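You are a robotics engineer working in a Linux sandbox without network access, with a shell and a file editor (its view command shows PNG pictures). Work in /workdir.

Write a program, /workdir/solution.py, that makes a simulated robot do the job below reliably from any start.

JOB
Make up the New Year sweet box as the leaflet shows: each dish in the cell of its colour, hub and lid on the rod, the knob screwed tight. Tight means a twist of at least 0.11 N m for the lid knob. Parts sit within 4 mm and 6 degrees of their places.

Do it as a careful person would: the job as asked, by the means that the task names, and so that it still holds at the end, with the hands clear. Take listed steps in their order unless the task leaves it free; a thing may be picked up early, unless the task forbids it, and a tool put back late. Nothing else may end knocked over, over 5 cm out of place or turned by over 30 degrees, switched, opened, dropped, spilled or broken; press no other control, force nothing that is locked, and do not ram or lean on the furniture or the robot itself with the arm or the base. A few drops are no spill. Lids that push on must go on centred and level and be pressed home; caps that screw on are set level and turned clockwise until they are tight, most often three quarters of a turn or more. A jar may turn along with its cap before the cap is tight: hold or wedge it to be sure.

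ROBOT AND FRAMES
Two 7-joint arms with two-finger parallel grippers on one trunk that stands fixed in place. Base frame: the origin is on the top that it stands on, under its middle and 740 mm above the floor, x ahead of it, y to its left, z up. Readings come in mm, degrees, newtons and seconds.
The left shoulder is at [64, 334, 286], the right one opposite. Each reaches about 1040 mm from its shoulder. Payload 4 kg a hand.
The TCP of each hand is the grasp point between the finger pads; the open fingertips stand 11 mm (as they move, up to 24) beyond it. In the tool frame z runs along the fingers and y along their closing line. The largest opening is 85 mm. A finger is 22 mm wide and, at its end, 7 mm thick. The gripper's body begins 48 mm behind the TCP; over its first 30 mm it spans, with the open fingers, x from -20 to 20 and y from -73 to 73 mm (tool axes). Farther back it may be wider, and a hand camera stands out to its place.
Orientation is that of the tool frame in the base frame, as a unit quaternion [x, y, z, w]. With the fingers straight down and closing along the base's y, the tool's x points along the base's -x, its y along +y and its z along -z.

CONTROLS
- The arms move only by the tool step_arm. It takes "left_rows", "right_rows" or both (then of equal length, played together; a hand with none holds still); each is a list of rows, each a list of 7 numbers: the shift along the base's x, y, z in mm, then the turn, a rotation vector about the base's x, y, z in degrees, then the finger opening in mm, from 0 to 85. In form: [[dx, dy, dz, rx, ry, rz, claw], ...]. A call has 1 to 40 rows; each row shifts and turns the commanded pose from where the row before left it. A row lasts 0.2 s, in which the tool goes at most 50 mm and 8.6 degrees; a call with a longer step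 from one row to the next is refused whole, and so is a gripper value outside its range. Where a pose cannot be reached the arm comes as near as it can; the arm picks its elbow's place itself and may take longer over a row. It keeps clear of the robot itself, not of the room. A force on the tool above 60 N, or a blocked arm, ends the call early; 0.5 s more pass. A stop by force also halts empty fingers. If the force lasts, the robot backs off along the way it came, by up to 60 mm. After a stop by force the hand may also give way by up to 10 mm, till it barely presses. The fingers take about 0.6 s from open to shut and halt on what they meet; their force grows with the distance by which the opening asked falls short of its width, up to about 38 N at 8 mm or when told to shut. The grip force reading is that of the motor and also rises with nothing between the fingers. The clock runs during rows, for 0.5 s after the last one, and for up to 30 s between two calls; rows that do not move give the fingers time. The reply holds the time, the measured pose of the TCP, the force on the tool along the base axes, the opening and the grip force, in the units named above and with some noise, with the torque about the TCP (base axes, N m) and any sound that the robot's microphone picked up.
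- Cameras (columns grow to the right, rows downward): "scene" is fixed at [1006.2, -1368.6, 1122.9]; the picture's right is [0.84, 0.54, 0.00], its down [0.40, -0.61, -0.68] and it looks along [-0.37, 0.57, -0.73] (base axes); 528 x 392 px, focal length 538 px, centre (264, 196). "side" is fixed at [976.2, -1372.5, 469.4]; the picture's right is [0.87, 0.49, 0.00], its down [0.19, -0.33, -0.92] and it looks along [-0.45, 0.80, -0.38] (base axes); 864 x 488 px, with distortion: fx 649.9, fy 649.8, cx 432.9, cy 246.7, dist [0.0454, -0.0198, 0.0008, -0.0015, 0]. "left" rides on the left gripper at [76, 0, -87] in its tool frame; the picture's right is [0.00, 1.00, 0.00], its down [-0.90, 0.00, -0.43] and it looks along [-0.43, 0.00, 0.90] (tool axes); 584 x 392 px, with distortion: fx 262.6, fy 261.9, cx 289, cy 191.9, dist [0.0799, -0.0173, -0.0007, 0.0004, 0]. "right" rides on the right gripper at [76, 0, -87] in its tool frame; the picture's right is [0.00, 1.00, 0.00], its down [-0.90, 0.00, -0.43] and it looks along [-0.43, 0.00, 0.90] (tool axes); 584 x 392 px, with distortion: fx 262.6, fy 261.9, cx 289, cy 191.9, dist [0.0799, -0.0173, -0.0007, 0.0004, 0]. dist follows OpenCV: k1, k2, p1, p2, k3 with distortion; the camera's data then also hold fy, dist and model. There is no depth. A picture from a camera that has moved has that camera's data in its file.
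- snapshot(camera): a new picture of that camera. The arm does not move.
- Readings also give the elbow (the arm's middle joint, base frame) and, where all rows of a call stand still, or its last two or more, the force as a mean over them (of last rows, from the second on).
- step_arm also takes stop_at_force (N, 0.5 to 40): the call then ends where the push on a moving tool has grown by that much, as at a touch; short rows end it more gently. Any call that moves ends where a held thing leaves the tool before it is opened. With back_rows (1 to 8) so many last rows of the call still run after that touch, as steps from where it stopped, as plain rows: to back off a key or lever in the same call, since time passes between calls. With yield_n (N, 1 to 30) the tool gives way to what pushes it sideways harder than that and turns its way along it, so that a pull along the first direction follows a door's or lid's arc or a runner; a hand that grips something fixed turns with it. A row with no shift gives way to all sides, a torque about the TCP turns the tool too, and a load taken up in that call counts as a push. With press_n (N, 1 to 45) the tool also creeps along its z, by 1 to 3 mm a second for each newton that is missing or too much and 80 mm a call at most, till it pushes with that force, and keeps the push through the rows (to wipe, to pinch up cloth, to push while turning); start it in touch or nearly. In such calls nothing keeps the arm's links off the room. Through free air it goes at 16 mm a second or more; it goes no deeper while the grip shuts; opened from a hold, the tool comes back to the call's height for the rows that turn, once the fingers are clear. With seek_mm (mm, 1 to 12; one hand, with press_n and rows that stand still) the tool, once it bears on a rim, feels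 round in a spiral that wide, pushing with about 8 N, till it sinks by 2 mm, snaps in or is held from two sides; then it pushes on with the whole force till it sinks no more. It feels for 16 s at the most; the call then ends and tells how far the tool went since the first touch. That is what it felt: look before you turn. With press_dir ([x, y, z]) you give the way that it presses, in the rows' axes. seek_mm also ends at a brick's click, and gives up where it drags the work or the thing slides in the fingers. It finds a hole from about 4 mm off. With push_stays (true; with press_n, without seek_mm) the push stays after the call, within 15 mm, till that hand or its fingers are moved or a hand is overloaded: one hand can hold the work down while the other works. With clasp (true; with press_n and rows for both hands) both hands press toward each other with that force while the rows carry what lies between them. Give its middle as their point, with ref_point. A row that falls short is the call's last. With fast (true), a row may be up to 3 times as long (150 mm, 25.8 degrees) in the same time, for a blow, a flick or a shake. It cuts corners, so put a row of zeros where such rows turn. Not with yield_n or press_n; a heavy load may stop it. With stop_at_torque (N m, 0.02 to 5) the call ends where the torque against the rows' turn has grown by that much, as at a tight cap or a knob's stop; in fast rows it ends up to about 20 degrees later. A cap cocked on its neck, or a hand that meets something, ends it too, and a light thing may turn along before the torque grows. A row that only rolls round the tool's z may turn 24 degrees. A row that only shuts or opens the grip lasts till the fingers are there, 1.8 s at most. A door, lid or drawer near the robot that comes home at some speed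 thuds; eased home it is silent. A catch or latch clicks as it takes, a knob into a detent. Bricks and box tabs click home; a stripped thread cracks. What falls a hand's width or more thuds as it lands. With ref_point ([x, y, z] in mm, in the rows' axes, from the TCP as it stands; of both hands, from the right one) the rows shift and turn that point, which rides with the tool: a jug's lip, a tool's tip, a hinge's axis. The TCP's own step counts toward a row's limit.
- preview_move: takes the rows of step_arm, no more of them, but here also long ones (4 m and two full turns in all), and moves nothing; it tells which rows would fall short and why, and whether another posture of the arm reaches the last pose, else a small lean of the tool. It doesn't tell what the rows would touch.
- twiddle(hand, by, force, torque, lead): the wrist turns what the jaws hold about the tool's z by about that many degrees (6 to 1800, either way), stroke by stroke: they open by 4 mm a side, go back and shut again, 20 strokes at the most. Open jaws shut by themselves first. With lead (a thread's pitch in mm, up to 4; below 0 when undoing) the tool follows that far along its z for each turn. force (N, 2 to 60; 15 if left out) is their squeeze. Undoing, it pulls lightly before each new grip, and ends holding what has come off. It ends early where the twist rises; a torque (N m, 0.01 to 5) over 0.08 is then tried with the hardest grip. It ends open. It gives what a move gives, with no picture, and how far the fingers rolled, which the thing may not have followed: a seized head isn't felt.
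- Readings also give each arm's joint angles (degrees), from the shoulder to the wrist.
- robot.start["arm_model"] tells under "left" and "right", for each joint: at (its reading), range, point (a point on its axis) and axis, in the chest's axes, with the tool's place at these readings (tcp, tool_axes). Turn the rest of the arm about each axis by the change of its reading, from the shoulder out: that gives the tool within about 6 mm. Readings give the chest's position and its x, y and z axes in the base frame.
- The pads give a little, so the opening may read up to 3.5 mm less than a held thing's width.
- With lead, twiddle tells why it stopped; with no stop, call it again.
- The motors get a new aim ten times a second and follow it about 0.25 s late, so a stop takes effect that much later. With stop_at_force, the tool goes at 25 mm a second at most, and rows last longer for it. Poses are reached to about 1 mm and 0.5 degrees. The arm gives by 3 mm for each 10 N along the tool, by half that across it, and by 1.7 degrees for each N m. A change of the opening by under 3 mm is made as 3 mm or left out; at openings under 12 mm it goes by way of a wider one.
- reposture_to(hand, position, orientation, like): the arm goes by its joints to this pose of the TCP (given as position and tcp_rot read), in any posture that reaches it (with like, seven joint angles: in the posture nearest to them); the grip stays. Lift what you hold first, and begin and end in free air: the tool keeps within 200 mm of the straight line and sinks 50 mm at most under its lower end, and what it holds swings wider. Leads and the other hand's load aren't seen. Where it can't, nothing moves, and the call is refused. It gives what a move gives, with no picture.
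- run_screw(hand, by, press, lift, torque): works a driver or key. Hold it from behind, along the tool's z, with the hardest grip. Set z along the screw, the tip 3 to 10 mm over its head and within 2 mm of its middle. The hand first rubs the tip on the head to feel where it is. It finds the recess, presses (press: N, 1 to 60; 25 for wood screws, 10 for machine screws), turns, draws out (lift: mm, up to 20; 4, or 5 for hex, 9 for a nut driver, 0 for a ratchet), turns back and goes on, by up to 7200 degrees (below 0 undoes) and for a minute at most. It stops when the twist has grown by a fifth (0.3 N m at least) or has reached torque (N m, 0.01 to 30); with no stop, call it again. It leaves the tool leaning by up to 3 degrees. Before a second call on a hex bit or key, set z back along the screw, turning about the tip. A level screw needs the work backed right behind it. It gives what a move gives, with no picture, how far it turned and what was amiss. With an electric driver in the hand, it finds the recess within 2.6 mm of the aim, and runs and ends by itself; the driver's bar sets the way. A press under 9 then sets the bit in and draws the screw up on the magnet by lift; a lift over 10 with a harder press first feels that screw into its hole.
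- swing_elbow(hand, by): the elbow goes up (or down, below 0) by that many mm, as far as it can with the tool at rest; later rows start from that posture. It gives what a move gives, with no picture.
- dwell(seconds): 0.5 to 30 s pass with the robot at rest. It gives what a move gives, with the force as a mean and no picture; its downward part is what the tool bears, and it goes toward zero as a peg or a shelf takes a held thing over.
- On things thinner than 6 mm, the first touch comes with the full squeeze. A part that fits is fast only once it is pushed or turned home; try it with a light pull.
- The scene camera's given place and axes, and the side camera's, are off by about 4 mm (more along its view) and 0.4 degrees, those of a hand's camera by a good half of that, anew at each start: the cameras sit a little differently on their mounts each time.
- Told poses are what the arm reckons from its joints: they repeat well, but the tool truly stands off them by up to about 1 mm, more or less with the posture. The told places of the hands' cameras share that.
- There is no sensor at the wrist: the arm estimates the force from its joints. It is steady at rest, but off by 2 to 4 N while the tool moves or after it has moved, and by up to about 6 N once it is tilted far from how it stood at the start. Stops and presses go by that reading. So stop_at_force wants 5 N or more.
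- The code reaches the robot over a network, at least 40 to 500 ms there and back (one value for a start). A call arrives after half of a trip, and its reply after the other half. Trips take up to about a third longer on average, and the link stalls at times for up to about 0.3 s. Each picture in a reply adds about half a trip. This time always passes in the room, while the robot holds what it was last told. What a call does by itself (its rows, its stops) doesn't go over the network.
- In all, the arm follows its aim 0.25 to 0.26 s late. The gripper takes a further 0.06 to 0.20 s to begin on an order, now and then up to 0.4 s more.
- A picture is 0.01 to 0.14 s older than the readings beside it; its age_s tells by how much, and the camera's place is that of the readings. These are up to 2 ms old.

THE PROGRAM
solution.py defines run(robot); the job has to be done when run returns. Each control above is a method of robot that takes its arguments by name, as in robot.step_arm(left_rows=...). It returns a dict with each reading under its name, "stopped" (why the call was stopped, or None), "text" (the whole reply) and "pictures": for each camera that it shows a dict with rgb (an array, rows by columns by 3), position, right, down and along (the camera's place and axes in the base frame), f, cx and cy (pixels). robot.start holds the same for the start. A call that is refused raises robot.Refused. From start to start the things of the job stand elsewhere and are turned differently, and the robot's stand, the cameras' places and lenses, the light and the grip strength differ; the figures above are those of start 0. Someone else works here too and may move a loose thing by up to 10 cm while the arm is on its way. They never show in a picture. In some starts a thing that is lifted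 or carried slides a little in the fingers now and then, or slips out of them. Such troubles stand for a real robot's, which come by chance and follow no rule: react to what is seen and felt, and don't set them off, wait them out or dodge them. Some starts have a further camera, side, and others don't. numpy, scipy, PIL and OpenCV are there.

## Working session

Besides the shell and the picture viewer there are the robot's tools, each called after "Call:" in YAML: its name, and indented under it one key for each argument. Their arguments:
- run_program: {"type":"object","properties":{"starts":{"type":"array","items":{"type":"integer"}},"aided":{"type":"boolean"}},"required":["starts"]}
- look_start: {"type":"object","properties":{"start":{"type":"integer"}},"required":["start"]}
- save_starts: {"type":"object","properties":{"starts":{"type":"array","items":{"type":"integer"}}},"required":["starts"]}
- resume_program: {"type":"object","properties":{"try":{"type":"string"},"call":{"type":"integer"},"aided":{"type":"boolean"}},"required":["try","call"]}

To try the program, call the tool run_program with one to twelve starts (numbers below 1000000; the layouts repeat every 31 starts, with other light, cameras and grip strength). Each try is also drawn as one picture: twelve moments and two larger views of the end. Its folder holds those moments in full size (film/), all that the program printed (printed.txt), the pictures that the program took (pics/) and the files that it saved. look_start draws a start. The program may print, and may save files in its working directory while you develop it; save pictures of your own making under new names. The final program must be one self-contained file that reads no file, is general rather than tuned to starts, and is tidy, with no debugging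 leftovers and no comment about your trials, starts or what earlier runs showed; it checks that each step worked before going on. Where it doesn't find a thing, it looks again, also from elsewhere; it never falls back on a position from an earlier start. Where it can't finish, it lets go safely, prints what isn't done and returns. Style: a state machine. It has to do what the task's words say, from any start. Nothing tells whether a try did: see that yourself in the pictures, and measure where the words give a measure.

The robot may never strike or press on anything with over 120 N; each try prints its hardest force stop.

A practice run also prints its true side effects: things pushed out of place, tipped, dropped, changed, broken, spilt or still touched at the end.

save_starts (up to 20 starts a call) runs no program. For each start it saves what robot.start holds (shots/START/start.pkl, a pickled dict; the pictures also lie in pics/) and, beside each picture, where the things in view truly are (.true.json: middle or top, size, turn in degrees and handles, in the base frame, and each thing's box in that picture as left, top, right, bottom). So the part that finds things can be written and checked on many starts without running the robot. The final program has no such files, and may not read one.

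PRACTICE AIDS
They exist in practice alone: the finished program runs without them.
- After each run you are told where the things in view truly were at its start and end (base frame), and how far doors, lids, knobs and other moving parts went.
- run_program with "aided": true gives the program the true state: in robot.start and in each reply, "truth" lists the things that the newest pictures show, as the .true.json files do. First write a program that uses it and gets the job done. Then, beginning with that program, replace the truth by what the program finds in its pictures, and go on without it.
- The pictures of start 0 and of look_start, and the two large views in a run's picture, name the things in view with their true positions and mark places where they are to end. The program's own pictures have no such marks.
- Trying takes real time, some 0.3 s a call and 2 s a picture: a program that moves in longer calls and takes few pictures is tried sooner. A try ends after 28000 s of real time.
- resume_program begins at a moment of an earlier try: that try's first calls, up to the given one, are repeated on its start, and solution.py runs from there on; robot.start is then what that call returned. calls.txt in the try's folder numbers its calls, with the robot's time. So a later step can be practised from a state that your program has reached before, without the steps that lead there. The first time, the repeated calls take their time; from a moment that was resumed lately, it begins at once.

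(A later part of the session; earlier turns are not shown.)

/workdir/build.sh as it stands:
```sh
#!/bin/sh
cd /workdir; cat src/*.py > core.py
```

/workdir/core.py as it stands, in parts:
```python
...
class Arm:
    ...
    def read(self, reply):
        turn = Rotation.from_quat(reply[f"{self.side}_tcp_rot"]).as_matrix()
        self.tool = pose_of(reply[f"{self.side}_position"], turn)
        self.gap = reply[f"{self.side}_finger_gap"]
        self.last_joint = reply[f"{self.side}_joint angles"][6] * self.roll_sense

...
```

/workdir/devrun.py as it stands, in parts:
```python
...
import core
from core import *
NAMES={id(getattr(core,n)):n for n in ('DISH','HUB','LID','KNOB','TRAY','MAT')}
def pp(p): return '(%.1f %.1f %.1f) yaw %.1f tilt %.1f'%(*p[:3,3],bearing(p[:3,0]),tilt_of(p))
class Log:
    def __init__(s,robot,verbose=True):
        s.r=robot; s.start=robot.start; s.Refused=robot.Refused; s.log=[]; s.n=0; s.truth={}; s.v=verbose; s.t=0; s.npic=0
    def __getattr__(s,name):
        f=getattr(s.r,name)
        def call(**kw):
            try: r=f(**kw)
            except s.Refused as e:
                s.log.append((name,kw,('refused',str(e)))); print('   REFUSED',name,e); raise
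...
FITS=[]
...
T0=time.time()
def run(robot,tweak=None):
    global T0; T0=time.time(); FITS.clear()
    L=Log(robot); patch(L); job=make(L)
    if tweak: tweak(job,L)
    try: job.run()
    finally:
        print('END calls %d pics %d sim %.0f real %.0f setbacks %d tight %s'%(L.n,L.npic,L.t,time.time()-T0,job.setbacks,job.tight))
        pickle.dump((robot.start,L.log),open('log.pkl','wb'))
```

```bash
cd /workdir; cat src/6_job.py
```

```text
# --------------------------------------------------------------------------------------------- job

def tint(hue, saturation):
    return saturation * heading(hue)[:2]


def leaflet_parts():
    """The parts in the order in which the leaflet puts them in. The dishes' cells are read off the tray."""
    dishes = (("kumquat", 26, 0.75), ("green raisin", 130, 0.55), ("melon seed", 0, 0.0), ("red date", 2, 0.78),
              ("haw candy", 330, 0.35), ("dried plum", 270, 0.6), ("lotus seed", 50, 0.7), ("peanut", 220, 0.7))
    return [Part("hub", HUB, tint(44, 0.72), upright(TRAY_FLOOR * UP), ROD_TOP),
            *(Part(f"{name} dish", DISH, tint(hue, saturation), None, TRAY_RIM + 1) for name, hue, saturation in dishes),
            Part("lid", LID, tint(0, 0.65), upright(TRAY_RIM * UP), ROD_TOP - LID.stem.bottom),
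            Part("knob", KNOB, tint(44, 0.72), upright((TRAY_RIM + LID.height + THREAD) * UP), ROD_TOP)]


THREAD, PITCH = 3.0, 1.0    # how far the knob runs down the rod, and how far in one turn
TWIST = 0.18                # N m
CELLS = [upright(CELL_RADIUS * heading(yaw) + TRAY_FLOOR * UP, yaw) for yaw in range(0, 360, 45)]
LOOSE = leeway((5, 5, 5), (7, 7, 6))
GOOD_MERIT = 0.45


@dataclass
class Sighting:
    shape: Shape
    match: Match
    tint: np.ndarray


class State(Enum):
    CHOOSE = auto()
    FIND_TRAY = auto()
    TAKE_OVER = auto()
    FIND_MAT = auto()
    STUDY_TRAY = auto()
    SEARCH = auto()
    LOCATE = auto()
    PICK = auto()
    STAGE = auto()
    PLACE = auto()
    CHECK = auto()
    REVIEW = auto()
    SCREW = auto()
    RECOVER = auto()
    GIVE_UP = auto()
    DONE = auto()


class Job:
    """The state machine. Each state is the method of its name, which returns the next state."""

    def __init__(self, robot):
        self.robot = robot
        self.arm, self.idle = Arm(robot, "right"), Arm(robot, "left")
        self.room = Room((self.arm, self.idle))
        self.parts = self.room.parts = leaflet_parts()
        self.dishes = [part for part in self.parts if part.shape is DISH]
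        self.overviews = self.take_overviews()
        self.part, self.hold, self.pictures, self.trouble = None, None, [], None
        self.idle_parked = self.tray_known = self.reviewed = self.tight = False
        self.setbacks = 0

    def run(self):
        state = State.CHOOSE
        while state is not State.DONE:
            try:
                state = getattr(self, state.name.lower())()
            except (Trouble, self.robot.Refused) as trouble:
                print(f"{state.name.lower()}{f', {self.part.name}' if self.part else ''}: {trouble}")
                self.trouble, self.setbacks = trouble, self.setbacks + 1
                state = State.RECOVER if self.setbacks < 30 else State.GIVE_UP

    def choose(self):
        if self.room.tray is None:
            return State.FIND_TRAY
        if not self.idle_parked:
            return State.TAKE_OVER
        if self.room.mat is None:
            return State.FIND_MAT
        if not (self.tray_known and self.arm.calibrated):
            return State.STUDY_TRAY
        self.part = next((part for part in self.parts if not part.placed), None)
        if self.part is None:
            return State.DONE if self.tight else State.SCREW
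        if self.part.shape is LID and not self.reviewed:
            return State.REVIEW
        return State.SEARCH if self.part.pose is None else State.LOCATE

    # Looking

    def view(self, target, away, slant=0, unlike=()):
        """A picture of the target from the best viewpoint that the arm can get to."""
        self.arm.claw = OPEN
        for tool in self.room.viewpoints(self.arm, target, away, slant, unlike)[:60:3]:
            route = self.arm.route(tool)
            if self.arm.can_follow(route):
                self.arm.follow(route)
                return self.arm.look()
        raise OutOfReach("there is no viewpoint in reach")

    def take_overviews(self):
        """Pictures of the whole table: from the fixed cameras, then from the raised hands."""
        fixed = [name for name in self.robot.start["pictures"] if name not in ("left", "right")]
        for name in fixed:
            yield Picture(self.robot.start["pictures"][name])
        for arm in (self.arm, self.idle):
            arm.park()
        for name in fixed:
            yield Picture(self.robot.snapshot(camera=name)["pictures"][name])
        for arm in (self.arm, self.idle):
            for azimuth in (-35, 10, 55):
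                spot = arm.shoulder + 330 * heading(np.sign(arm.shoulder[1]) * azimuth) + 130 * UP
                route = arm.route(arm.stance(spot, 0, 35))
                if arm.can_follow(route):
                    arm.follow(route)
                    yield arm.look()

    def spot_tray(self, picture, near):
        """The tray's match within 170 mm of a point, or None."""
        for guess, _ in PlanView(picture, near, 280, MAT_TOP + TRAY_FLOOR, 2.5).likenesses(TRAY, 0.25, 1):
            match = fit([picture], TRAY, [guess], leeway((8, 8, 3), (0.3, 0.3, 4)))
            if match.merit > 0.45:
                return match
        return None

    def find_tray(self):
        for picture in self.overviews:
            wheels = PlanView(picture, (300, 0), 1000, MAT_TOP + 10, 4).colour_wheels(3)
            matches = [match for match in (self.spot_tray(picture, wheel) for wheel in wheels) if match]
            if matches:
                self.room.move_tray(max(matches, key=lambda match: match.merit).pose)
                centre = self.room.tray[:3, 3]
                if self.idle.polar(centre)[0] < self.arm.polar(centre)[0] - 120:
                    self.arm, self.idle = self.idle, self.arm
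                return State.CHOOSE
        return State.GIVE_UP

    def take_over(self):
        self.idle.park(self.room.tray[:3, 3])
        self.arm.unwind()
        self.idle_parked = True
        return State.CHOOSE

    def find_mat(self):
        centre, pictures = self.room.tray[:3, 3], []
        while len(pictures) < 4:
            pictures.append(self.view(centre, 470, unlike=pictures[-1:]))
            if len(pictures) < 2:
                continue
            first, *more = [PlanView(picture, centre, 620, MAT_TOP, 5) for picture in pictures]
            for guess, _ in first.likenesses(MAT, 0.4, 1, more):
                mat = fit(pictures, MAT, [guess], leeway((8, 8, 1), (0.1, 0.1, 1)))
                if mat.merit > 0.35 and (abs(carry_points(inverse(mat.pose), centre)[:2]) < MAT_HALF).all():
                    self.room.mat = mat.pose
                    return State.CHOOSE
        self.room.tray, self.idle_parked = None, False
        raise Trouble("the tray's mat is not in the pictures")

    def study_tray(self):
        """Measures the tray from all sides, which also calibrates the hand's camera, and reads its colours."""
        arm, room = self.arm, self.room
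        pictures, poses = [], []
        for away, slant in ((340, 0), (270, 0), (270, 0), (270, 25)):
            picture = self.view(room.tray[:3, 3], away, slant, unlike=pictures[-2:])
            if not poses:
                match = self.spot_tray(picture, room.tray[:3, 3])
                if match is None:
                    raise Trouble("the tray is not where it was seen")
                room.move_tray(match.pose)
            filling = [(part.shape, part.pose) for part in self.parts if part.placed and part.shape is not DISH]
            pictures.append(picture)
            poses.append(fit([picture], TRAY, [room.tray], leeway((5, 5, 5), (1, 1, 2)), filling).pose)
        mount, tray, spread = calibrate(pictures, poses)
        if spread > 0.8:
            raise Trouble("the views of the tray disagree")
        arm.mount, arm.calibrated = mount, True
        for picture in pictures:
            picture.set_mount(mount)
        room.move_tray(tray)
        self.read_cells(pictures)
        self.tray_known = True
        return State.CHOOSE

    def read_cells(self, pictures):
        """Gives each dish the cell of its colour. Where dishes are in already, it finds the tray's turn instead."""
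        def colours(pose, paint):
            return np.vstack([picture.colours(carry_points(pose, paint), [(TRAY, self.room.tray)]) for picture in pictures])

        def tints(samples):
            white = max((np.median(sample, axis=0) for sample in samples), key=min)
            return white / white.mean(), np.array([tint_of(sample, white) for sample in samples])

        wanted = np.array([dish.tint for dish in self.dishes])
        if not any(dish.placed for dish in self.dishes):
            self.arm.white, seen = tints([colours(self.room.tray @ cell, CELL_PAINT) for cell in CELLS])
            _, cells = linear_sum_assignment(((wanted[:, None] - seen) ** 2).sum(2))
            for dish, cell in zip(self.dishes, cells):
                dish.seat, dish.tint = CELLS[cell], seen[cell]
            return
        readings = []
        for yaw in range(0, 360, 45):
            tray = self.room.tray @ upright((0, 0, 0), yaw)
            white, seen = tints([colours(tray @ dish.seat, DISH.paint if dish.placed else CELL_PAINT) for dish in self.dishes])
            readings.append((np.linalg.norm(seen - wanted), white, tray))
        _, self.arm.white, tray = min(readings, key=lambda reading: reading[0])
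        self.room.move_tray(tray)

    def follow_tray(self, picture):
        """Measures the tray anew from where the hand is now; under the lid, it goes by the lid."""
        room, lid = self.room, self.parts[-2]
        level = upright((*room.tray[:2, 3], MAT_TOP), bearing(room.tray[:3, 0]))
        shape, offset = (LID, lid.seat) if lid.placed else (TRAY, np.eye(4))
        cover = [(part.shape, part.pose) for part in self.parts if part.shape is not shape and (part.placed or part is self.part)]
        match = fit([picture], shape, [level @ offset], leeway((1.5, 1.5, 0.5), (0.1, 0.1, 1)), cover, tries=6)
        if match.merit < 0.35:
            match = fit([picture], shape, [level @ offset], leeway((8, 8, 0.5), (0.1, 0.1, 6)), cover, tries=40)
        if match.merit > 0.35:
            room.move_tray(match.pose @ inverse(offset))
        elif match.count > 60:
            self.tray_known = False
            raise Trouble("the tray is not where it was")

    def sightings(self, picture, part, centre, half):
        """All that the picture shows of the part's shape round a point, the parts in the box aside."""
        shape, room = part.shape, self.room
        guesses = []
        for level in (MAT_TOP / 2, 25, 45, 65) if part.fell else (MAT_TOP / 2,):
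            view = PlanView(picture, centre, half, level + shape.plan[0, 2], 2.5)
            guesses += [guess for guess, _ in view.likenesses(shape, 0.45, 12 if shape is DISH else 4)
                        if room.overhang(guess[:3, 3]) < 230 and (level > 20) == (apart(guess, room.tray) < TRAY.radius)]
        if part.pose is not None:
            guesses.append(part.pose)
        found = []
        for guess in guesses:
            match = fit([picture], shape, [guess], LOOSE, tries=8)
            colours = picture.colours(carry_points(match.pose, shape.paint), [(shape, match.pose)])
            taken = any(other.placed and other.shape is shape and distance(other.pose, match.pose) < 12 for other in self.parts)
            if match.merit > GOOD_MERIT and len(colours) > 10 and not taken:
                found.append(Sighting(shape, match, tint_of(colours, self.arm.white)))
        return found

    def identify(self, sightings):
        """Shares the sightings out among the loose parts by shape and colour."""
        loose = [part for part in self.parts if not part.placed]
        kept = []
        for sighting in sorted(sightings, key=lambda sighting: (sighting.shape is KNOB, -sighting.match.merit)):
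            fits_a_part = any(part.shape is sighting.shape and np.linalg.norm(part.tint - sighting.tint) < 0.4 for part in loose)
            if fits_a_part and all(apart(sighting.match.pose, other.match.pose) > 38 for other in kept):
                kept.append(sighting)
        costs = np.full((len(loose), len(kept) + len(loose)), 1.0)
        for row, part in enumerate(loose):
            for column, sighting in enumerate(kept):
                unlikeness = np.linalg.norm(part.tint - sighting.tint) if part.shape is sighting.shape else 1.0
                costs[row, column] = (unlikeness / 0.4) ** 2 + 0.5 * max(0.0, 0.8 - sighting.match.merit)
        return {loose[row]: kept[column] for row, column in zip(*linear_sum_assignment(costs)) if column < len(kept)}

    def search(self):
        """Looks over the mat and round it till every loose part is seen, and from other sides for the one that is due."""
        room, sightings, pictures = self.room, [], []
        missing = [part for part in self.parts if not part.placed and part.pose is None]
        kinds = {part.shape: part for part in reversed(missing)}.values()
        rounds = ([(x, y) for x in (-300, 0, 300) for y in (-110, 110)],
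                  [(x, y) for x in (-440, -150, 150, 440) for y in (-190, 0, 190)])
        for spots in rounds:
            targets = [carry_points(room.mat, (x, y, 0)) for x, y in spots]
            while targets and any(part.pose is None for part in missing):
                targets.sort(key=lambda target: -np.linalg.norm(target - self.arm.tool[:3, 3]))
                target = targets.pop()
                try:
                    picture = self.view(target, 400, unlike=pictures[-1:] if spots is rounds[1] else ())
                except OutOfReach:
                    continue
                pictures.append(picture)
                for part in kinds:
                    sightings += self.sightings(picture, part, target, 330)
                named = self.identify(sightings)
                for part in missing:
                    part.pose = named[part].match.pose if part in named else None
            if self.part.pose is not None:
                return State.LOCATE
        raise OutOfReach("it is nowhere to be seen")

    def locate(self):
        """Takes a close look at the part that is due; someone may have moved it."""
        part = self.part
        for _ in range(3):
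            centre = carry_points(part.pose, part.shape.deck * UP)
            self.pictures = [self.view(centre, 190 + part.shape.radius)]
            sighting = self.identify(self.sightings(self.pictures[0], part, centre, 130 + part.shape.radius)).get(part)
            if sighting is None:
                break
            moved, part.pose = apart(part.pose, sighting.match.pose), sighting.match.pose
            if moved < 40:
                if part.shape is KNOB:
                    self.study_knob()
                return State.PICK
        part.pose = None
        raise Trouble("it is not where it was last seen")

    def study_knob(self):
        """The knob looks round however it lies, so its axis is taken from several slanting views."""
        knob = self.part
        centre = carry_points(knob.pose, 13 * UP)
        for _ in range(2):
            self.pictures.append(self.view(centre, 180, 35, unlike=self.pictures))
        attitudes = [(0, 0)] + [(tilt, way) for tilt in (25, 50, 75, 100) for way in range(0, 360, 30)]
        guesses = [pose_of(centre, tilt * heading(way)) @ pose_of(-13 * UP) for tilt, way in attitudes]
        knob.pose = fit(self.pictures, KNOB, guesses, leeway((4, 4, 5), (10, 10, 1)), tries=20).pose

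    # Handling

    def pick(self):
        arm, part = self.arm, self.part
        for grasp in self.room.grasps(arm, part)[:30]:
            route = arm.route(hover_over(grasp))
            if arm.can_follow(route + arm.arc(route[-1], grasp, 25)):
                break
        else:
            raise OutOfReach("there is no grasp in reach")
        arm.follow(route)
        picture = arm.look()
        if fit([picture], part.shape, [part.pose], leeway((1.5, 1.5, 1.5), (2, 2, 2))).merit < 0.35:
            raise Trouble("it has moved")
        pose = fit([*self.pictures, picture], part.shape, [part.pose], leeway((2, 2, 2), (4, 4, 3))).pose
        grasp, part.pose = pose @ inverse(part.pose) @ grasp, pose
        self.take_hold(grasp)
        arm.shut_on(2 * part.shape.stem.radius)
        self.hold = inverse(arm.tool) @ part.pose
        self.hold[1, 3] -= carry_points(self.hold, part.shape.stem.top * UP)[1]
        return State.STAGE if part.shape is KNOB and tilt_of(pose) > 6 else State.PLACE

    def take_hold(self, grasp):
        """Comes down from above the grasp with the fingers just wide enough."""
        self.arm.claw = grasp_opening(self.part.shape)
        self.arm.settle_at(hover_over(grasp, 22), within=0.7)
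        if self.arm.feel_to(grasp, 4) > 3:
            raise Trouble("the fingers met something on the way down")
        self.arm.wait(2)

    def carry_over(self, set_downs):
        """Carries the held part to above the first of the set-downs that the arm can get to; tells whether there is one."""
        arm, floor = self.arm, self.room.carry_floor(self.part.shape, self.hold)
        for _, tool in set_downs[:8]:
            above = shifted(tool, (floor(tool) - tool[2, 3]) * UP)
            route = arm.route(above, floor)
            if arm.can_follow(route + arm.arc(above, tool, 25)):
                arm.follow(route)
                return True
        return False

    def measure_hold(self):
        """Takes a picture and measures in it how the part sits in the fingers, as it may have slid."""
        picture, shape = self.arm.look(), self.part.shape
        expected = picture.tool @ self.hold
        match = fit([picture], shape, [expected], leeway((1, 1, 1.5), (0.25, 0.25, 2), expected), tries=6)
        pinch = carry_points(expected, shape.stem.top * UP)
        guesses = [nudged(expected, np.r_[-slide * UP, swing * picture.tool[:3, 1]], pinch)
                   for slide in (0, 5) for swing in (0, -10, 10, -20, 20)]
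        slid = fit([picture], shape, guesses, leeway((4, 0.7, 4), (3, 5, 8), picture.tool), tries=30)
        if slid.merit > match.merit + 0.05:
            match = slid
        self.part.pose, self.hold = match.pose, inverse(picture.tool) @ match.pose
        return picture

    def target_for(self, pose, place):
        """The pose that a part is to take at a place: a round one keeps its turn."""
        if self.part.shape.symmetry:
            return place
        return pose_of(place[:3, 3], with_axis(pose, place[:3, 2])[:3, :3])

    def place(self):
        arm, room, part = self.arm, self.room, self.part
        seatings = [seating for seating in room.seatings(arm, part, self.hold) if seating[0] < 2 * STAGING_COST]
        if not self.carry_over(sorted(seatings, key=self.turning_cost)):
            return State.STAGE
        depth = part.entry + 3 - part.seat[2, 3]
        for attempt in range(3):
            self.follow_tray(self.measure_hold())
            target = self.target_for(part.pose, room.tray @ part.seat)
            if not room.set_downs(arm, part, self.hold, target, (0,)):
                break
            arm.settle_at(shifted(target, depth * UP) @ inverse(self.hold), self.hold[:3, 3])
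            bottom = arm.aim[2, 3] - depth - 1
            if arm.feel_to(shifted(arm.aim, (bottom - arm.aim[2, 3]) * UP)) > 3.5 and attempt:
                arm.seek()
                arm.feel_to(shifted(arm.aim, min(0.0, bottom - arm.aim[2, 3]) * UP))
            self.measure_hold()
            if part.pose[2, 3] < target[2, 3] + 2.5 and apart(part.pose, target) < 3.5:
                self.let_go()
                return State.CHECK
            arm.rise(target[2, 3] + depth + 8 - part.pose[2, 3], 6)
        self.reviewed = False
        raise Trouble("it does not go in")

    def turning_cost(self, set_down):
        cost, tool = set_down
        return cost + abs(self.arm.roll(tool) - self.arm.roll(self.arm.aim)) / 300

    def let_go(self):
        arm = self.arm
        arm.open_to(arm.gap + 13)
        arm.glide(hover_over(arm.aim, 30), 8)
        arm.claw = OPEN
        arm.rise(35, 8)

    def stage(self):
        """Sets the held part down on a bare place of the mat, to take it anew from there."""
        arm, room, part = self.arm, self.room, self.part
        spots = room.free_spots(arm, part)
        while spots:
            spot, *spots = spots
            spots = [other for other in spots if apart(other, spot) > 45]
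            if not self.carry_over(sorted(room.set_downs(arm, part, self.hold, spot, range(0, 360, 20)), key=self.turning_cost)):
                continue
            self.measure_hold()
            target = pose_of(spot[:3, 3], with_axis(part.pose, UP)[:3, :3])
            arm.glide(shifted(target, (CARRY_LOW - MAT_TOP) * UP) @ inverse(self.hold))
            left = arm.feel_to(shifted(target, 8 * UP) @ inverse(self.hold), 5)
            if not left and arm.feel_to(shifted(target, -UP) @ inverse(self.hold)) < 5:
                part.pose, part.fell = target, False
                self.let_go()
                return State.CHOOSE
        return State.GIVE_UP

    def sits_well(self, pictures, part, sunk=0.0):
        """Whether the pictures show the part in its seat. If not, its pose is set to what they do show."""
        seat = shifted(self.room.tray @ part.seat, -sunk * UP)
        others = [(shape, pose) for shape, pose in self.room.bodies_near(seat, but=part)]
        match = fit(pictures, part.shape, [seat], leeway((2, 2, 2), (2, 2, 3 if part.shape.symmetry else 0.1)), others)
        turned = np.linalg.norm(turn_between(seat, match.pose))
        if match.merit > 0.35 and distance(match.pose, seat) < 3 and turned < 4.5:
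            return True
        part.pose = match.pose
        return False

    def check(self):
        part = self.part
        picture = self.arm.look()
        self.follow_tray(picture)
        if not self.sits_well([picture], part):
            picture = self.view(carry_points(self.room.tray, part.seat[:3, 3]), 230, 20, unlike=[picture])
            if not self.sits_well([picture], part):
                part.fell = True
                raise Trouble("it does not sit in its place")
        part.placed, part.pose = True, self.room.tray @ part.seat
        print(f"{part.name} is in place")
        return State.CHOOSE

    def review(self):
        """Before the lid goes on, all that is in the tray is checked once more."""
        picture = self.view(self.room.tray[:3, 3], 290)
        self.follow_tray(picture)
        for part in self.parts:
            if part.placed and not self.sits_well([picture], part):
                self.part, part.placed = part, False
                return State.CHECK
        self.reviewed = True
        return State.CHOOSE

    def screw(self):
        """Turns the knob from straight above till the twist is reached twice running."""
        arm, room = self.arm, self.room
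        knob = self.part = self.parts[-1]
        grasp = arm.stance(knob.pose[:3, 3] + (KNOB.stem.keep_above + 1 + fingertip(30)) * UP, 0)
        arm.claw = OPEN
        arm.follow(arm.route(hover_over(grasp, 35)))
        self.follow_tray(arm.look())
        self.take_hold(shifted(grasp, np.r_[room.tray[:2, 3] - grasp[:2, 3], 0]))
        rolled, stops = 0.0, 0
        while stops < 2 and rolled < 360 * (THREAD / PITCH + 3):
            reply = self.robot.twiddle(hand=arm.side, by=720, force=20, torque=TWIST, lead=PITCH)
            arm.read(reply)
            arm.aim, arm.claw = arm.tool, arm.gap
            rolled += max(abs(reply["fingers rolled"]), 90)
            stops = stops + 1 if "twist" in (reply["stopped"] or "") else 0
        self.let_go()
        pictures = [arm.look()]
        pictures.append(self.view(knob.pose[:3, 3], 190, 40))
        self.follow_tray(pictures[0])
        if not self.sits_well(pictures, knob, THREAD):
            knob.placed, knob.fell = False, True
            raise Trouble("it has not run down the rod")
        if stops < 2:
            raise Trouble("it did not come tight")
        self.tight = True
        self.clear_hand()
        print("the box is made up and its knob is tight")
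        return State.CHOOSE

    def clear_hand(self):
        arm = self.arm
        radius, azimuth = arm.polar(arm.aim[:3, 3])
        spot = arm.shoulder + np.clip(radius, 320, 520) * heading(azimuth)
        arm.follow(arm.route(arm.stance(spot, np.clip(arm.roll(arm.aim), -120, 120))))

    # Setbacks

    def recover(self):
        arm, part = self.arm, self.part
        if part is not None:
            part.setbacks += 1
            if part.setbacks > 8:
                return State.GIVE_UP
        if arm.load:
            return State.STAGE
        if isinstance(self.trouble, Dropped):
            part.pose, part.fell = upright((*(arm.tool @ self.hold)[:2, 3], MAT_TOP)), True
        if arm.tool[2, 3] < FREE_HEIGHT - 10:
            self.let_go()
        if isinstance(self.trouble, OutOfReach) and self.room.tray is not None and self.idle.polar(self.room.tray[:3, 3])[0] < 650:
            self.clear_hand()
            self.arm, self.idle, self.idle_parked = self.idle, self.arm, False
        return State.CHOOSE

    def give_up(self):
        """Sets down by touch what is held, lifts the hand away and tells what is left to do."""
        arm = self.arm
        try:
            if arm.load:
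                arm.feel_to(shifted(arm.aim, -(arm.aim @ self.hold)[2, 3] * UP))
                self.let_go()
            self.clear_hand()
        except (Trouble, self.robot.Refused) as trouble:
            print(f"the hand could not be lifted clear: {trouble}")
        undone = [f"the {part.name} is not in place" for part in self.parts if not part.placed]
        print("not done: " + "; ".join(undone + ["the knob is not screwed tight"] * (not self.tight)))
        return State.DONE


def run(robot):
    Job(robot).run()
```

```bash
cd /workdir; ls runs/012_start1; grep -n "== " runs/012_start1/printed.txt | tail -22; awk '/== locate lid/,0' runs/012_start1/printed.txt | cut -c1-230 | head -150
```

```text
calls.txt
film.png
printed.txt
solution.py
248:== locate dried plum dish (call 162, 317s, real 296)
251:== pick dried plum dish (call 165, 321s, real 299)
259:== place dried plum dish (call 172, 332s, real 307)
271:== check dried plum dish (call 181, 350s, real 325)
275:== locate lotus seed dish (call 182, 350s, real 326)
278:== pick lotus seed dish (call 185, 354s, real 329)
286:== place lotus seed dish (call 192, 366s, real 339)
300:== check lotus seed dish (call 203, 392s, real 368)
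304:== locate peanut dish (call 204, 392s, real 368)
307:== pick peanut dish (call 207, 396s, real 372)
315:== place peanut dish (call 214, 408s, real 382)
330:== check peanut dish (call 226, 431s, real 406)
334:== review lid (call 227, 431s, real 407)
346:== locate lid (call 230, 435s, real 412)
349:== pick lid (call 233, 442s, real 417)
357:== place lid (call 240, 454s, real 427)
372:== check lid (call 252, 475s, real 456)
376:== locate knob (call 253, 475s, real 457)
386:== pick knob (call 266, 494s, real 472)
395:== place knob (call 274, 509s, real 484)
410:== check knob (call 286, 528s, real 505)
414:== screw  (call 287, 528s, real 505)
== locate lid (call 230, 435s, real 412)
   #232 442s step[19] r [680.9, -764.9, 209.9] gap 84.7 F [0.2, 0.5, 1.8] q [-54, 60, -47, 44, 32, 65, 19] 
      sightings 2 lid (776.6 -776.2 8.2) yaw 0.6 tilt 0.2 m 0.75 dt 0.06 true sweet  d [ 0.6 -0.2  0.2] tilt 0
== pick lid (call 233, 442s, real 417)
   #235 446s step[10] r [772.5, -773.1, 108.7] gap 84.7 F [-0.6, 2.2, 1.5] q [-42, 69, -34, 39, 38, 48, -12] 
      fit pick LID [236] (776.1 -776.1 8.0) yaw 0.6 tilt 0.2 q 0.90 n 134 m 0.83 moved 0.5/0.4 | true sweet  d [ 0.1 -0.2  0. ] tilt 0
      fit pick LID [233, 236] (776.3 -776.1 8.1) yaw -1.4 tilt 0.1 q 0.79 n 333 m 0.77 moved 0.3/1.9 | true sweet  d [ 0.3 -0.2  0.1] tilt 0
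   #237 448s step[5] r [771.2, -772.9, 80.3] gap 52.8 F [0.0, 1.0, 2.1] q [-41, 70, -32, 42, 39, 45, -15] 
   #238 450s step[6] r [770.7, -773.7, 58.9] gap 52.8 F [0.6, 2.4, 2.6] q [-41, 72, -31, 42, 39, 43, -16] 
   #239 451s step[2] r [771.0, -773.9, 59.5] gap 52.8 F [0.3, 2.2, 2.4] q [-41, 72, -31, 42, 39, 43, -16] 
   #240 454s step[5] r [771.1, -773.8, 59.3] gap 31.1 F [0.4, 2.2, 2.0] q [-41, 72, -31, 42, 39, 43, -16] 
== place lid (call 240, 454s, real 427)
   #242 458s step[20] r [574.7, -600.4, 155.0] gap 30.8 F [-0.3, 0.2, -0.1] q [-20, 34, -6, 98, 46, 36, -84] 
      fit measure_hold LID [243] (577.2 -605.8 103.9) yaw -35.4 tilt 0.2 q 0.88 n 118 m 0.80 moved 0.3/0.1 | true sweet  d [ 0.2  0.2 -0.1] tilt 0
      fit measure_hold LID [243] (577.2 -605.8 104.0) yaw -35.5 tilt 0.2 q 0.88 n 118 m 0.80 moved 0.3/0.2 | true sweet  d [ 0.2  0.1 -0. ] tilt 0
      fit follow_tray TRAY [243] (577.1 -605.3 8.2) yaw 44.9 tilt 0.0 q 0.78 n 140 m 0.72 moved 0.3/0.1 | true round  d [ 0.1 -0.3  0.2] tilt 0
   #244 461s step[6] r [574.0, -599.8, 124.4] gap 30.8 F [0.7, 1.0, 1.2] q [-18, 37, -3, 100, 49, 32, -89] 
   #245 463s step[3] r [574.1, -599.8, 124.2] gap 30.8 F [0.7, 1.3, 1.1] q [-18, 37, -2, 100, 50, 32, -90] 
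   #246 464s step[3] r [574.1, -599.8, 124.2] gap 30.8 F [0.7, 1.0, 0.9] q [-18, 37, -2, 100, 50, 32, -90] 
   #247 465s step[3] r [574.1, -599.8, 124.2] gap 30.8 F [0.8, 1.1, 1.0] q [-18, 37, -2, 100, 50, 32, -90] 
   #248 469s step[13] r [575.5, -601.7, 94.2] gap 29.7 F [-0.7, 0.2, 5.4] q [-17, 40, 0, 101, 53, 28, -94] 
      fit measure_hold LID [249] (576.9 -603.3 42.2) yaw -35.3 tilt 0.2 q 0.67 n 118 m 0.58 moved 4.1/0.2 | true sweet  d [-0.1 -0.3  0.2] tilt 0
      fit measure_hold LID [249] (578.5 -605.5 38.3) yaw -37.1 tilt 2.0 q 0.45 n 113 m 0.40 moved 5.1/2.7 | true sweet  d [ 1.3 -3.2 -3.7] tilt 0
   #250 471s step[5] r [575.2, -599.8, 92.5] gap 42.3 F [-0.1, 1.9, 1.5] q [-16, 40, 0, 101, 54, 28, -95] 
   #251 473s step[6] r [575.0, -599.7, 122.0] gap 42.3 F [-0.8, 1.9, 1.3] q [-18, 37, -3, 100, 50, 32, -90] 
   #252 475s step[7] r [574.8, -599.8, 157.0] gap 85.0 F [0.3, 2.1, -0.9] q [-20, 34, -5, 98, 46, 36, -85] 
== check lid (call 252, 475s, real 456)
      fit follow_tray TRAY [253] (576.9 -605.7 8.4) yaw 45.7 tilt 0.0 q 0.69 n 116 m 0.62 moved 0.6/0.8 | true round  d [-0.1 -1.7  0.4] tilt 0
      fit sits_well LID [253] (577.2 -604.0 42.1) yaw 45.7 tilt 0.2 q 0.77 n 143 m 0.71 moved 1.7/0.2 | true sweet  d [ 0.2 -0.1  0.1] tilt 0
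lid is in place
== locate knob (call 253, 475s, real 457)
   #255 480s step[12] r [596.8, -755.7, 124.9] gap 85.0 F [0.8, 0.4, 1.0] q [-39, 57, -13, 51, 23, 68, -67] 
      sightings 2 knob (597.1 -808.4 8.4) yaw -0.1 tilt 2.8 m 0.72 dt 0.02 true lid kn d [-0.4  0.5  0.4] tilt 0
   #258 485s step[21] r [602.0, -807.7, 118.6] gap 85.0 F [2.0, 0.9, -0.5] q [-55, 61, -17, 46, -3, 64, -118] 
   #260 preview right hand would fall short: row 4, 5, 6, 7, 8, 9, 10, 11, 12, 13, 14, 15, 16, 17, 18, 19 (row 4: joint 4 at its end (1 is at the shoulder); short by 2.0 mm and 11.0 degr
   #261 preview right hand would fall short: row 4, 5, 6, 7, 8, 9, 10, 11, 12, 13, 14, 15, 16, 17, 18, 19, 20 (row 4: joint 4 at its end (1 is at the shoulder); short by 2.0 mm and 9.0 d
   #262 preview right hand would fall short: row 4, 5, 6, 7, 8, 9, 10, 11, 12, 13, 14, 15, 16, 17, 18, 19, 20 (row 4: joint 4 at its end (1 is at the shoulder); short by 1.0 mm and 3.0 d
   #263 preview right hand would fall short: row 5, 6, 7, 8, 9, 10, 11, 12, 13, 14, 15, 16, 17, 18, 19, 20, 21, 22 (row 5: joint 4 at its end (1 is at the shoulder); short by 2.0 mm and 
   #265 494s step[33] r [505.2, -781.0, 80.4] gap 85.0 F [0.7, 0.8, 0.2] q [-74, 53, -39, 87, 33, 30, 10] 
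      fit study_knob KNOB [256, 259, 266] (596.4 -808.1 8.2) yaw -0.0 tilt 1.3 q 0.80 n 169 m 0.75 moved 0.4/1.3 | true lid kn d [-0.6  0.6  0.2] tilt 0
== pick knob (call 266, 494s, real 472)
   #268 500s step[15] r [593.8, -807.2, 87.1] gap 85.0 F [1.0, 0.6, 1.1] q [-50, 66, -28, 41, 26, 70, -14] 
      fit pick KNOB [269] (597.0 -808.2 8.5) yaw 0.0 tilt 1.5 q 0.83 n 61 m 0.70 moved 0.6/0.2 | true lid kn d [-0.   0.5  0.5] tilt 0
      fit pick KNOB [256, 259, 266, 269] (596.8 -808.0 7.9) yaw -0.1 tilt 1.9 q 0.79 n 229 m 0.75 moved 0.5/0.8 | true lid kn d [-0.4  0.7 -0.1] tilt 0
   #270 502s step[5] r [594.7, -808.3, 58.4] gap 51.1 F [0.9, -0.1, 2.0] q [-51, 67, -27, 43, 26, 66, -14] 
   #271 504s step[3] r [594.4, -807.3, 58.5] gap 51.1 F [0.8, -0.4, 1.9] q [-51, 67, -27, 44, 26, 66, -14] 
   #272 506s step[6] r [594.2, -807.0, 36.5] gap 51.1 F [0.2, -0.6, 2.2] q [-51, 68, -27, 45, 26, 64, -14] 
   #273 507s step[2] r [594.5, -806.9, 37.4] gap 51.1 F [0.3, -0.8, 2.3] q [-51, 68, -27, 45, 26, 64, -14] 
   #274 509s step[5] r [594.4, -806.9, 37.3] gap 29.7 F [0.0, -0.6, 2.4] q [-51, 68, -27, 45, 26, 64, -14] 
== place knob (call 274, 509s, real 484)
   #276 514s step[18] r [574.4, -604.1, 133.7] gap 29.7 F [1.5, -1.5, -0.2] q [-44, 44, -30, 80, 28, 54, -32] 
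      fit measure_hold KNOB [277] (576.6 -605.7 105.1) yaw 5.8 tilt 0.3 q 0.80 n 37 m 0.60 moved 0.8/0.0 | true lid kn d [0.6 0.3 0.1] tilt 2
      fit measure_hold KNOB [277] (574.4 -603.9 106.4) yaw 7.6 tilt 20.4 q 0.86 n 32 m 0.62 moved 3.6/20.1 | true lid kn d [ 1.3 -0.4  0.8] tilt 2
      fit follow_tray LID [277] (577.0 -603.9 42.2) yaw 45.7 tilt 0.0 q 0.70 n 150 m 0.65 moved 1.8/0.0 | true sweet  d [0.  0.1 0.2] tilt 0
   #278 516s step[3] r [575.2, -602.3, 123.7] gap 29.7 F [1.0, -0.7, 1.7] q [-43, 45, -29, 81, 28, 53, -32] 
   #279 517s step[3] r [575.3, -602.4, 124.0] gap 29.7 F [1.0, -0.7, 1.6] q [-43, 45, -29, 81, 28, 53, -32] 
   #280 518s step[3] r [574.1, -602.6, 123.8] gap 29.7 F [0.5, -1.0, 1.2] q [-43, 45, -29, 82, 28, 52, -32] 
   #281 520s step[3] r [575.1, -601.9, 123.2] gap 29.7 F [0.2, -1.1, 1.2] q [-43, 45, -29, 82, 28, 52, -32] 
   #282 521s step[5] r [574.7, -602.3, 114.3] gap 29.7 F [0.3, -0.9, 4.3] q [-43, 45, -28, 82, 29, 51, -33] 
      fit measure_hold KNOB [283] (577.7 -604.4 85.7) yaw 5.8 tilt 0.1 q 0.81 n 37 m 0.61 moved 0.8/0.0 | true lid kn d [ 0.7 -0.4  0.7] tilt 0
      fit measure_hold KNOB [283] (577.8 -604.6 86.0) yaw 6.0 tilt 0.4 q 0.82 n 37 m 0.62 moved 1.0/0.3 | true lid kn d [ 0.8 -0.5  1. ] tilt 0
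   #284 524s step[5] r [574.7, -601.9, 112.6] gap 42.3 F [0.4, 0.0, 1.5] q [-43, 46, -28, 82, 29, 51, -33] 
   #285 526s step[6] r [574.9, -601.7, 142.7] gap 42.3 F [0.0, 0.3, -1.3] q [-44, 44, -31, 80, 29, 55, -33] 
   #286 528s step[7] r [575.0, -602.2, 178.2] gap 85.0 F [-0.3, -0.3, -1.1] q [-44, 42, -32, 77, 27, 60, -31] 
== check knob (call 286, 528s, real 505)
      fit follow_tray LID [287] (577.0 -603.7 42.1) yaw 45.7 tilt 0.0 q 0.70 n 169 m 0.66 moved 0.2/0.0 | true sweet  d [-0.   0.3  0.1] tilt 0
      fit sits_well KNOB [287] (577.8 -604.2 86.1) yaw 45.7 tilt 0.1 q 0.67 n 60 m 0.56 moved 1.3/0.1 | true lid kn d [ 0.8 -0.2  1.1] tilt 0
knob is in place
== screw  (call 287, 528s, real 505)
   #288 531s step[9] r [576.4, -603.4, 148.8] gap 85.0 F [-0.6, -0.5, 1.4] q [-44, 49, -34, 68, 27, 70, -17] 
      fit follow_tray LID [289] (576.8 -603.7 42.2) yaw 45.7 tilt 0.0 q 0.69 n 166 m 0.64 moved 0.2/0.0 | true sweet  d [-0.2  0.3  0.2] tilt 0
   #290 533s step[4] r [576.4, -603.5, 135.4] gap 51.1 F [0.5, -0.9, 1.7] q [-44, 50, -33, 69, 27, 68, -18] 
   #291 535s step[6] r [577.0, -603.6, 113.0] gap 51.1 F [0.1, -0.2, 2.0] q [-44, 52, -33, 70, 27, 66, -18] 
   #292 536s step[2] r [577.1, -603.7, 113.7] gap 51.1 F [0.0, -0.4, 2.1] q [-44, 52, -33, 70, 27, 66, -18] 
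   #293 587s twid[0] r [577.0, -604.2, 111.7] gap 45.1 F [0.7, -0.4, -0.4] q [-8, 52, 41, 72, -34, 68, -158] ['fingers rolled: 720.0', 'strokes: 5']
   #294 628s twid[0] r [576.8, -604.4, 111.2] gap 44.8 F [0.5, -0.5, 0.2] q [-12, 50, 32, 72, -27, 66, -111] ['fingers rolled: 332.0', 'strokes: 4', 'stopped: the twist at the wrist rose to the torque asked for']
   #295 640s twid[0] r [576.7, -604.6, 110.9] gap 44.8 F [1.1, 0.9, -0.1] q [-11, 50, 34, 72, -28, 66, -118] ['fingers rolled: 1.0', 'strokes: 2', 'stopped: the twist at the wrist rose to the torque asked for']
   #296 642s step[5] r [576.7, -604.6, 110.8] gap 58.1 F [1.3, 0.8, -0.1] q [-11, 50, 34, 72, -28, 66, -118] 
   #297 644s step[6] r [576.6, -604.8, 141.2] gap 58.1 F [0.0, 0.7, -1.7] q [-11, 48, 35, 70, -27, 70, -118] 
   #298 646s step[7] r [576.4, -604.9, 176.1] gap 84.7 F [0.5, 0.7, -1.0] q [-11, 46, 36, 67, -26, 74, -120] 
   #301 649s step[11] r [577.4, -603.2, 190.7] gap 84.7 F [0.7, 0.0, -0.6] q [-23, 38, 25, 81, -39, 62, -93] 
      fit follow_tray LID [299] (576.6 -604.6 42.2) yaw 45.7 tilt 0.0 q 0.68 n 177 m 0.64 moved 0.9/0.0 | true sweet  d [-0.4  0.4  0.2] tilt 0
      fit sits_well KNOB [299, 302] (576.9 -604.3 82.3) yaw 45.7 tilt 0.8 q 0.73 n 124 m 0.67 moved 0.4/0.8 | true lid kn d [-0.2  0.5  0.3] tilt 0
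   #303 653s step[10] r [519.8, -573.2, 285.6] gap 84.7 F [0.5, -0.4, -0.8] q [-9, 32, 33, 71, -17, 82, -107] 
the box is made up and its knob is tight
END calls 303 pics 72 sim 653 real 681 setbacks 0 tight True
```

```bash
cd /workdir; python - <<'E'
s=open('devrun.py').read()
s=s.replace("from core import *\n","from core import *\nimport builtins\nOUT=[None]\ndef print(*a):\n    builtins.print(*a,file=OUT[0]); \n    if OUT[0]: OUT[0].flush()\ndef both(*a):\n    print('>>',*a)\n    if OUT[0] and not str(a[0]).endswith('is in place'): builtins.print(*a)\ncore.print=both\n")
s=s.replace("global T0; T0=time.time(); FITS.clear()","global T0; T0=time.time(); FITS.clear(); OUT[0]=open('verbose.txt','w')")
s=s.replace("        print('END calls","        both('END calls")
open('devrun.py','w').write(s)
E
cat solution.py; ./build.sh; python -c "import devrun"
```

```text
import sys; sys.path.insert(0,'/workdir')
import devrun
def run(robot): devrun.run(robot)
```

Call:
run_program:
  starts: [2,5,8,4]
  aided: true

```text
start 2: the program ran to its end; ended at 745 s after 365 calls; force stops 0; side effects: none; picture: runs/013_start2/film.png
truly, at the start (base frame, mm): red date dish middle [446.0, -497.0, 32.0], turned 43.0 degrees; melon seed dish middle [172.0, -379.0, 28.0], turned -4.0 degrees; green raisin dish middle [499.0, -290.0, 29.0], turned 133.0 degrees; kumquat dish middle [322.0, -630.0, 29.0], turned 88.0 degrees; peanut dish middle [308.0, -358.0, 32.0], turned 39.0 degrees; lotus seed dish middle [520.0, -391.0, 32.0], turned 44.0 degrees; dried plum dish middle [306.0, -498.0, 32.0], turned 38.0 degrees; haw candy dish middle [351.0, -254.0, 32.0], turned 141.0 degrees; centre hub middle [378.0, -427.0, 33.0], turned -45.0 degrees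; sweet box lid middle [776.0, -776.0, 28.0], turned -45.0 degrees; lid knob middle [491.0, -744.0, 19.0], turned -158.0 degrees; round sweet box middle [577.0, -605.0, 50.0], turned -45.0 degrees; sweet box board middle [552.0, -602.0, 4.0], turned -45.0 degrees; end board middle [366.0, 83.0, 30.0], turned -45.0 degrees; back board middle [392.0, 109.0, 30.0], turned -45.0 degrees; end board middle [341.0, 58.0, 30.0], turned -45.0 degrees
truly, at the end (base frame, mm): red date dish middle [531.0, -652.0, 38.0], turned -135.0 degrees; melon seed dish middle [578.0, -671.0, 38.0], turned -90.0 degrees; green raisin dish middle [625.0, -652.0, 38.0], turned -45.0 degrees; kumquat dish middle [643.0, -605.0, 38.0], turned 0.0 degrees; peanut dish middle [624.0, -559.0, 38.0], turned 45.0 degrees; lotus seed dish middle [578.0, -540.0, 38.0], turned 90.0 degrees; dried plum dish middle [531.0, -558.0, 38.0], turned 135.0 degrees; haw candy dish middle [512.0, -605.0, 38.0], turned -180.0 degrees; centre hub middle [578.0, -605.0, 39.0], turned -66.0 degrees; sweet box lid middle [578.0, -606.0, 62.0], turned -71.0 degrees; lid knob middle [578.0, -605.0, 93.0], turned -139.0 degrees; round sweet box middle [578.0, -605.0, 50.0], turned -45.0 degrees; sweet box board middle [553.0, -602.0, 4.0], turned -45.0 degrees; end board middle [366.0, 83.0, 30.0], turned -45.0 degrees; end board middle [341.0, 58.0, 30.0], turned -45.0 degrees; back board middle [392.0, 109.0, 30.0], turned -45.0 degrees
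locate, hub: it is not where it was last seen
place, dried plum dish: it does not go in
check, lid: it does not sit in its place
pick, lid: it has moved
the box is made up and its knob is tight
END calls 365 pics 90 sim 745 real 1002 setbacks 4 tight True

start 5: the program ran to its end; ended at 790 s after 401 calls; force stops 0; side effects: none; picture: runs/013_start5/film.png
truly, at the start (base frame, mm): red date dish middle [454.0, -82.0, 31.0], turned 60.0 degrees; melon seed dish middle [458.0, -382.0, 30.0], turned 2.0 degrees; green raisin dish middle [201.0, -220.0, 32.0], turned 95.0 degrees; kumquat dish middle [386.0, -183.0, 32.0], turned -172.0 degrees; peanut dish middle [286.0, -379.0, 32.0], turned 174.0 degrees; lotus seed dish middle [95.0, -195.0, 28.0], turned 178.0 degrees; dried plum dish middle [386.0, -281.0, 32.0], turned 173.0 degrees; haw candy dish middle [183.0, -388.0, 32.0], turned -111.0 degrees; centre hub middle [285.0, -281.0, 33.0], turned 90.0 degrees; sweet box lid middle [250.0, 248.0, 28.0], turned 90.0 degrees; lid knob middle [422.0, 254.0, 19.0], turned -167.0 degrees; round sweet box middle [270.0, -14.0, 50.0], turned 90.0 degrees; sweet box board middle [285.0, -34.0, 4.0], turned 90.0 degrees
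truly, at the end (base frame, mm): red date dish middle [334.0, -15.0, 38.0], turned 1.0 degrees; melon seed dish middle [314.0, 31.0, 38.0], turned 46.0 degrees; green raisin dish middle [267.0, 48.0, 38.0], turned 91.0 degrees; kumquat dish middle [220.0, 29.0, 38.0], turned 136.0 degrees; peanut dish middle [203.0, -18.0, 38.0], turned -179.0 degrees; lotus seed dish middle [223.0, -64.0, 38.0], turned -134.0 degrees; dried plum dish middle [269.0, -83.0, 38.0], turned -89.0 degrees; haw candy dish middle [316.0, -63.0, 38.0], turned -44.0 degrees; centre hub middle [268.0, -17.0, 39.0], turned 138.0 degrees; sweet box lid middle [268.0, -17.0, 62.0], turned 75.0 degrees; lid knob middle [268.0, -17.0, 93.0], turned -112.0 degrees; round sweet box middle [268.0, -17.0, 50.0], turned 91.0 degrees; sweet box board middle [283.0, -34.0, 4.0], turned 90.0 degrees; sesame paste jar middle [235.0, 520.0, 33.0], turned 94.0 degrees; spice box middle [355.0, 517.0, 35.0], turned 87.0 degrees; chilli paste jar middle [245.0, 620.0, 37.0], turned 86.0 degrees
place, lotus seed dish: it does not go in
place, knob: it does not go in
the box is made up and its knob is tight
END calls 401 pics 93 sim 790 real 1086 setbacks 2 tight True

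start 8: the program ran to its end; ended at 480 s after 276 calls; force stops 0; side effects: none; picture: runs/013_start8/film.png
truly, at the start (base frame, mm): red date dish middle [446.0, -497.0, 32.0], turned 43.0 degrees; melon seed dish middle [163.0, -409.0, 30.0], turned 171.0 degrees; green raisin dish middle [448.0, -357.0, 32.0], turned 48.0 degrees; kumquat dish middle [376.0, -568.0, 32.0], turned 53.0 degrees; peanut dish middle [307.0, -342.0, 32.0], turned -128.0 degrees; lotus seed dish middle [517.0, -426.0, 32.0], turned 35.0 degrees; dried plum dish middle [306.0, -498.0, 32.0], turned 38.0 degrees; haw candy dish middle [380.0, -256.0, 32.0], turned 164.0 degrees; centre hub middle [366.0, -412.0, 33.0], turned 144.0 degrees; sweet box lid middle [795.0, -774.0, 28.0], turned 87.0 degrees; lid knob middle [379.0, -692.0, 13.0], turned -4.0 degrees; sweet box leaflet middle [711.0, -105.0, 145.0], turned -51.0 degrees; round sweet box middle [577.0, -605.0, 50.0], turned -45.0 degrees; sweet box board middle [552.0, -602.0, 4.0], turned -45.0 degrees; back board middle [392.0, 109.0, 30.0], turned -45.0 degrees; end board middle [366.0, 83.0, 30.0], turned -45.0 degrees
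truly, at the end (base frame, mm): red date dish middle [530.0, -652.0, 38.0], turned -135.0 degrees; melon seed dish middle [577.0, -671.0, 38.0], turned -90.0 degrees; green raisin dish middle [623.0, -652.0, 38.0], turned -45.0 degrees; kumquat dish middle [643.0, -605.0, 38.0], turned 0.0 degrees; peanut dish middle [624.0, -559.0, 38.0], turned 45.0 degrees; lotus seed dish middle [577.0, -538.0, 38.0], turned 90.0 degrees; dried plum dish middle [529.0, -558.0, 38.0], turned 135.0 degrees; haw candy dish middle [512.0, -605.0, 38.0], turned 180.0 degrees; centre hub middle [577.0, -605.0, 39.0], turned 126.0 degrees; sweet box lid middle [577.0, -605.0, 62.0], turned 42.0 degrees; lid knob middle [379.0, -692.0, 13.0], turned -4.0 degrees; sweet box board middle [552.0, -602.0, 4.0], turned -45.0 degrees; round sweet box middle [577.0, -605.0, 50.0], turned -45.0 degrees; end board middle [366.0, 83.0, 30.0], turned -45.0 degrees; end board middle [341.0, 58.0, 30.0], turned -45.0 degrees; back board middle [392.0, 109.0, 30.0], turned -45.0 degrees
locate, knob: it is not where it was last seen
recover, knob: 98.3 is not a number from 0 to 85
recover, knob: 98.3 is not a number from 0 to 85
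recover, knob: 98.3 is not a number from 0 to 85
recover, knob: 98.3 is not a number from 0 to 85
recover, knob: 98.3 is not a number from 0 to 85
recover, knob: 98.3 is not a number from 0 to 85
recover, knob: 98.3 is not a number from 0 to 85
recover, knob: 98.3 is not a number from 0 to 85
the hand could not be lifted clear: 98.3 is not a number from 0 to 85
not done: the knob is not in place; the knob is not screwed tight
END calls 267 pics 64 sim 477 real 554 setbacks 9 tight False

start 4: the program ran to its end; ended at 315 s after 179 calls; force stops 0; side effects: none; picture: runs/013_start4/film.png
truly, at the start (base frame, mm): red date dish middle [446.0, -497.0, 32.0], turned 43.0 degrees; melon seed dish middle [207.0, -441.0, 32.0], turned -175.0 degrees; green raisin dish middle [448.0, -357.0, 32.0], turned 48.0 degrees; kumquat dish middle [554.0, -809.0, 32.0], turned 138.0 degrees; peanut dish middle [308.0, -358.0, 32.0], turned 39.0 degrees; lotus seed dish middle [517.0, -426.0, 32.0], turned 35.0 degrees; dried plum dish middle [306.0, -498.0, 32.0], turned 38.0 degrees; haw candy dish middle [392.0, -209.0, 32.0], turned 128.0 degrees; centre hub middle [378.0, -427.0, 33.0], turned -45.0 degrees; sweet box lid middle [838.0, -705.0, 28.0], turned -138.0 degrees; lid knob middle [492.0, -725.0, 19.0], turned 99.0 degrees; sweet box leaflet middle [730.0, -108.0, 145.0], turned -41.0 degrees; back board middle [392.0, 109.0, 30.0], turned -45.0 degrees; end board middle [366.0, 83.0, 30.0], turned -45.0 degrees; end board middle [341.0, 58.0, 30.0], turned -45.0 degrees; labelled board middle [315.0, 33.0, 30.0], turned -45.0 degrees
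truly, at the end (base frame, mm): red date dish middle [530.0, -652.0, 38.0], turned -135.0 degrees; melon seed dish middle [578.0, -673.0, 38.0], turned -90.0 degrees; green raisin dish middle [624.0, -652.0, 38.0], turned -45.0 degrees; kumquat dish middle [643.0, -605.0, 38.0], turned 0.0 degrees; peanut dish middle [308.0, -358.0, 32.0], turned 39.0 degrees; lotus seed dish middle [517.0, -426.0, 32.0], turned 35.0 degrees; dried plum dish middle [385.0, -534.0, 32.0], turned 34.0 degrees; haw candy dish middle [511.0, -605.0, 38.0], turned 180.0 degrees; centre hub middle [577.0, -606.0, 39.0], turned -71.0 degrees; sweet box lid middle [838.0, -705.0, 28.0], turned -138.0 degrees; lid knob middle [492.0, -725.0, 19.0], turned 99.0 degrees; sweet box board middle [552.0, -602.0, 4.0], turned -45.0 degrees; round sweet box middle [577.0, -605.0, 50.0], turned -45.0 degrees; end board middle [366.0, 83.0, 30.0], turned -45.0 degrees; end board middle [341.0, 58.0, 30.0], turned -45.0 degrees; back board middle [392.0, 109.0, 30.0], turned -45.0 degrees
pick, dried plum dish: it has moved
recover, dried plum dish: 98.1 is not a number from 0 to 85
recover, dried plum dish: 98.1 is not a number from 0 to 85
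recover, dried plum dish: 98.1 is not a number from 0 to 85
recover, dried plum dish: 98.1 is not a number from 0 to 85
recover, dried plum dish: 98.1 is not a number from 0 to 85
recover, dried plum dish: 98.1 is not a number from 0 to 85
recover, dried plum dish: 98.1 is not a number from 0 to 85
recover, dried plum dish: 98.1 is not a number from 0 to 85
the hand could not be lifted clear: 98.1 is not a number from 0 to 85
not done: the dried plum dish is not in place; the lotus seed dish is not in place; the peanut dish is not in place; the lid is not in place; the knob is not in place; the knob is not screwed tight
END calls 170 pics 43 sim 312 real 370 setbacks 9 tight False
```

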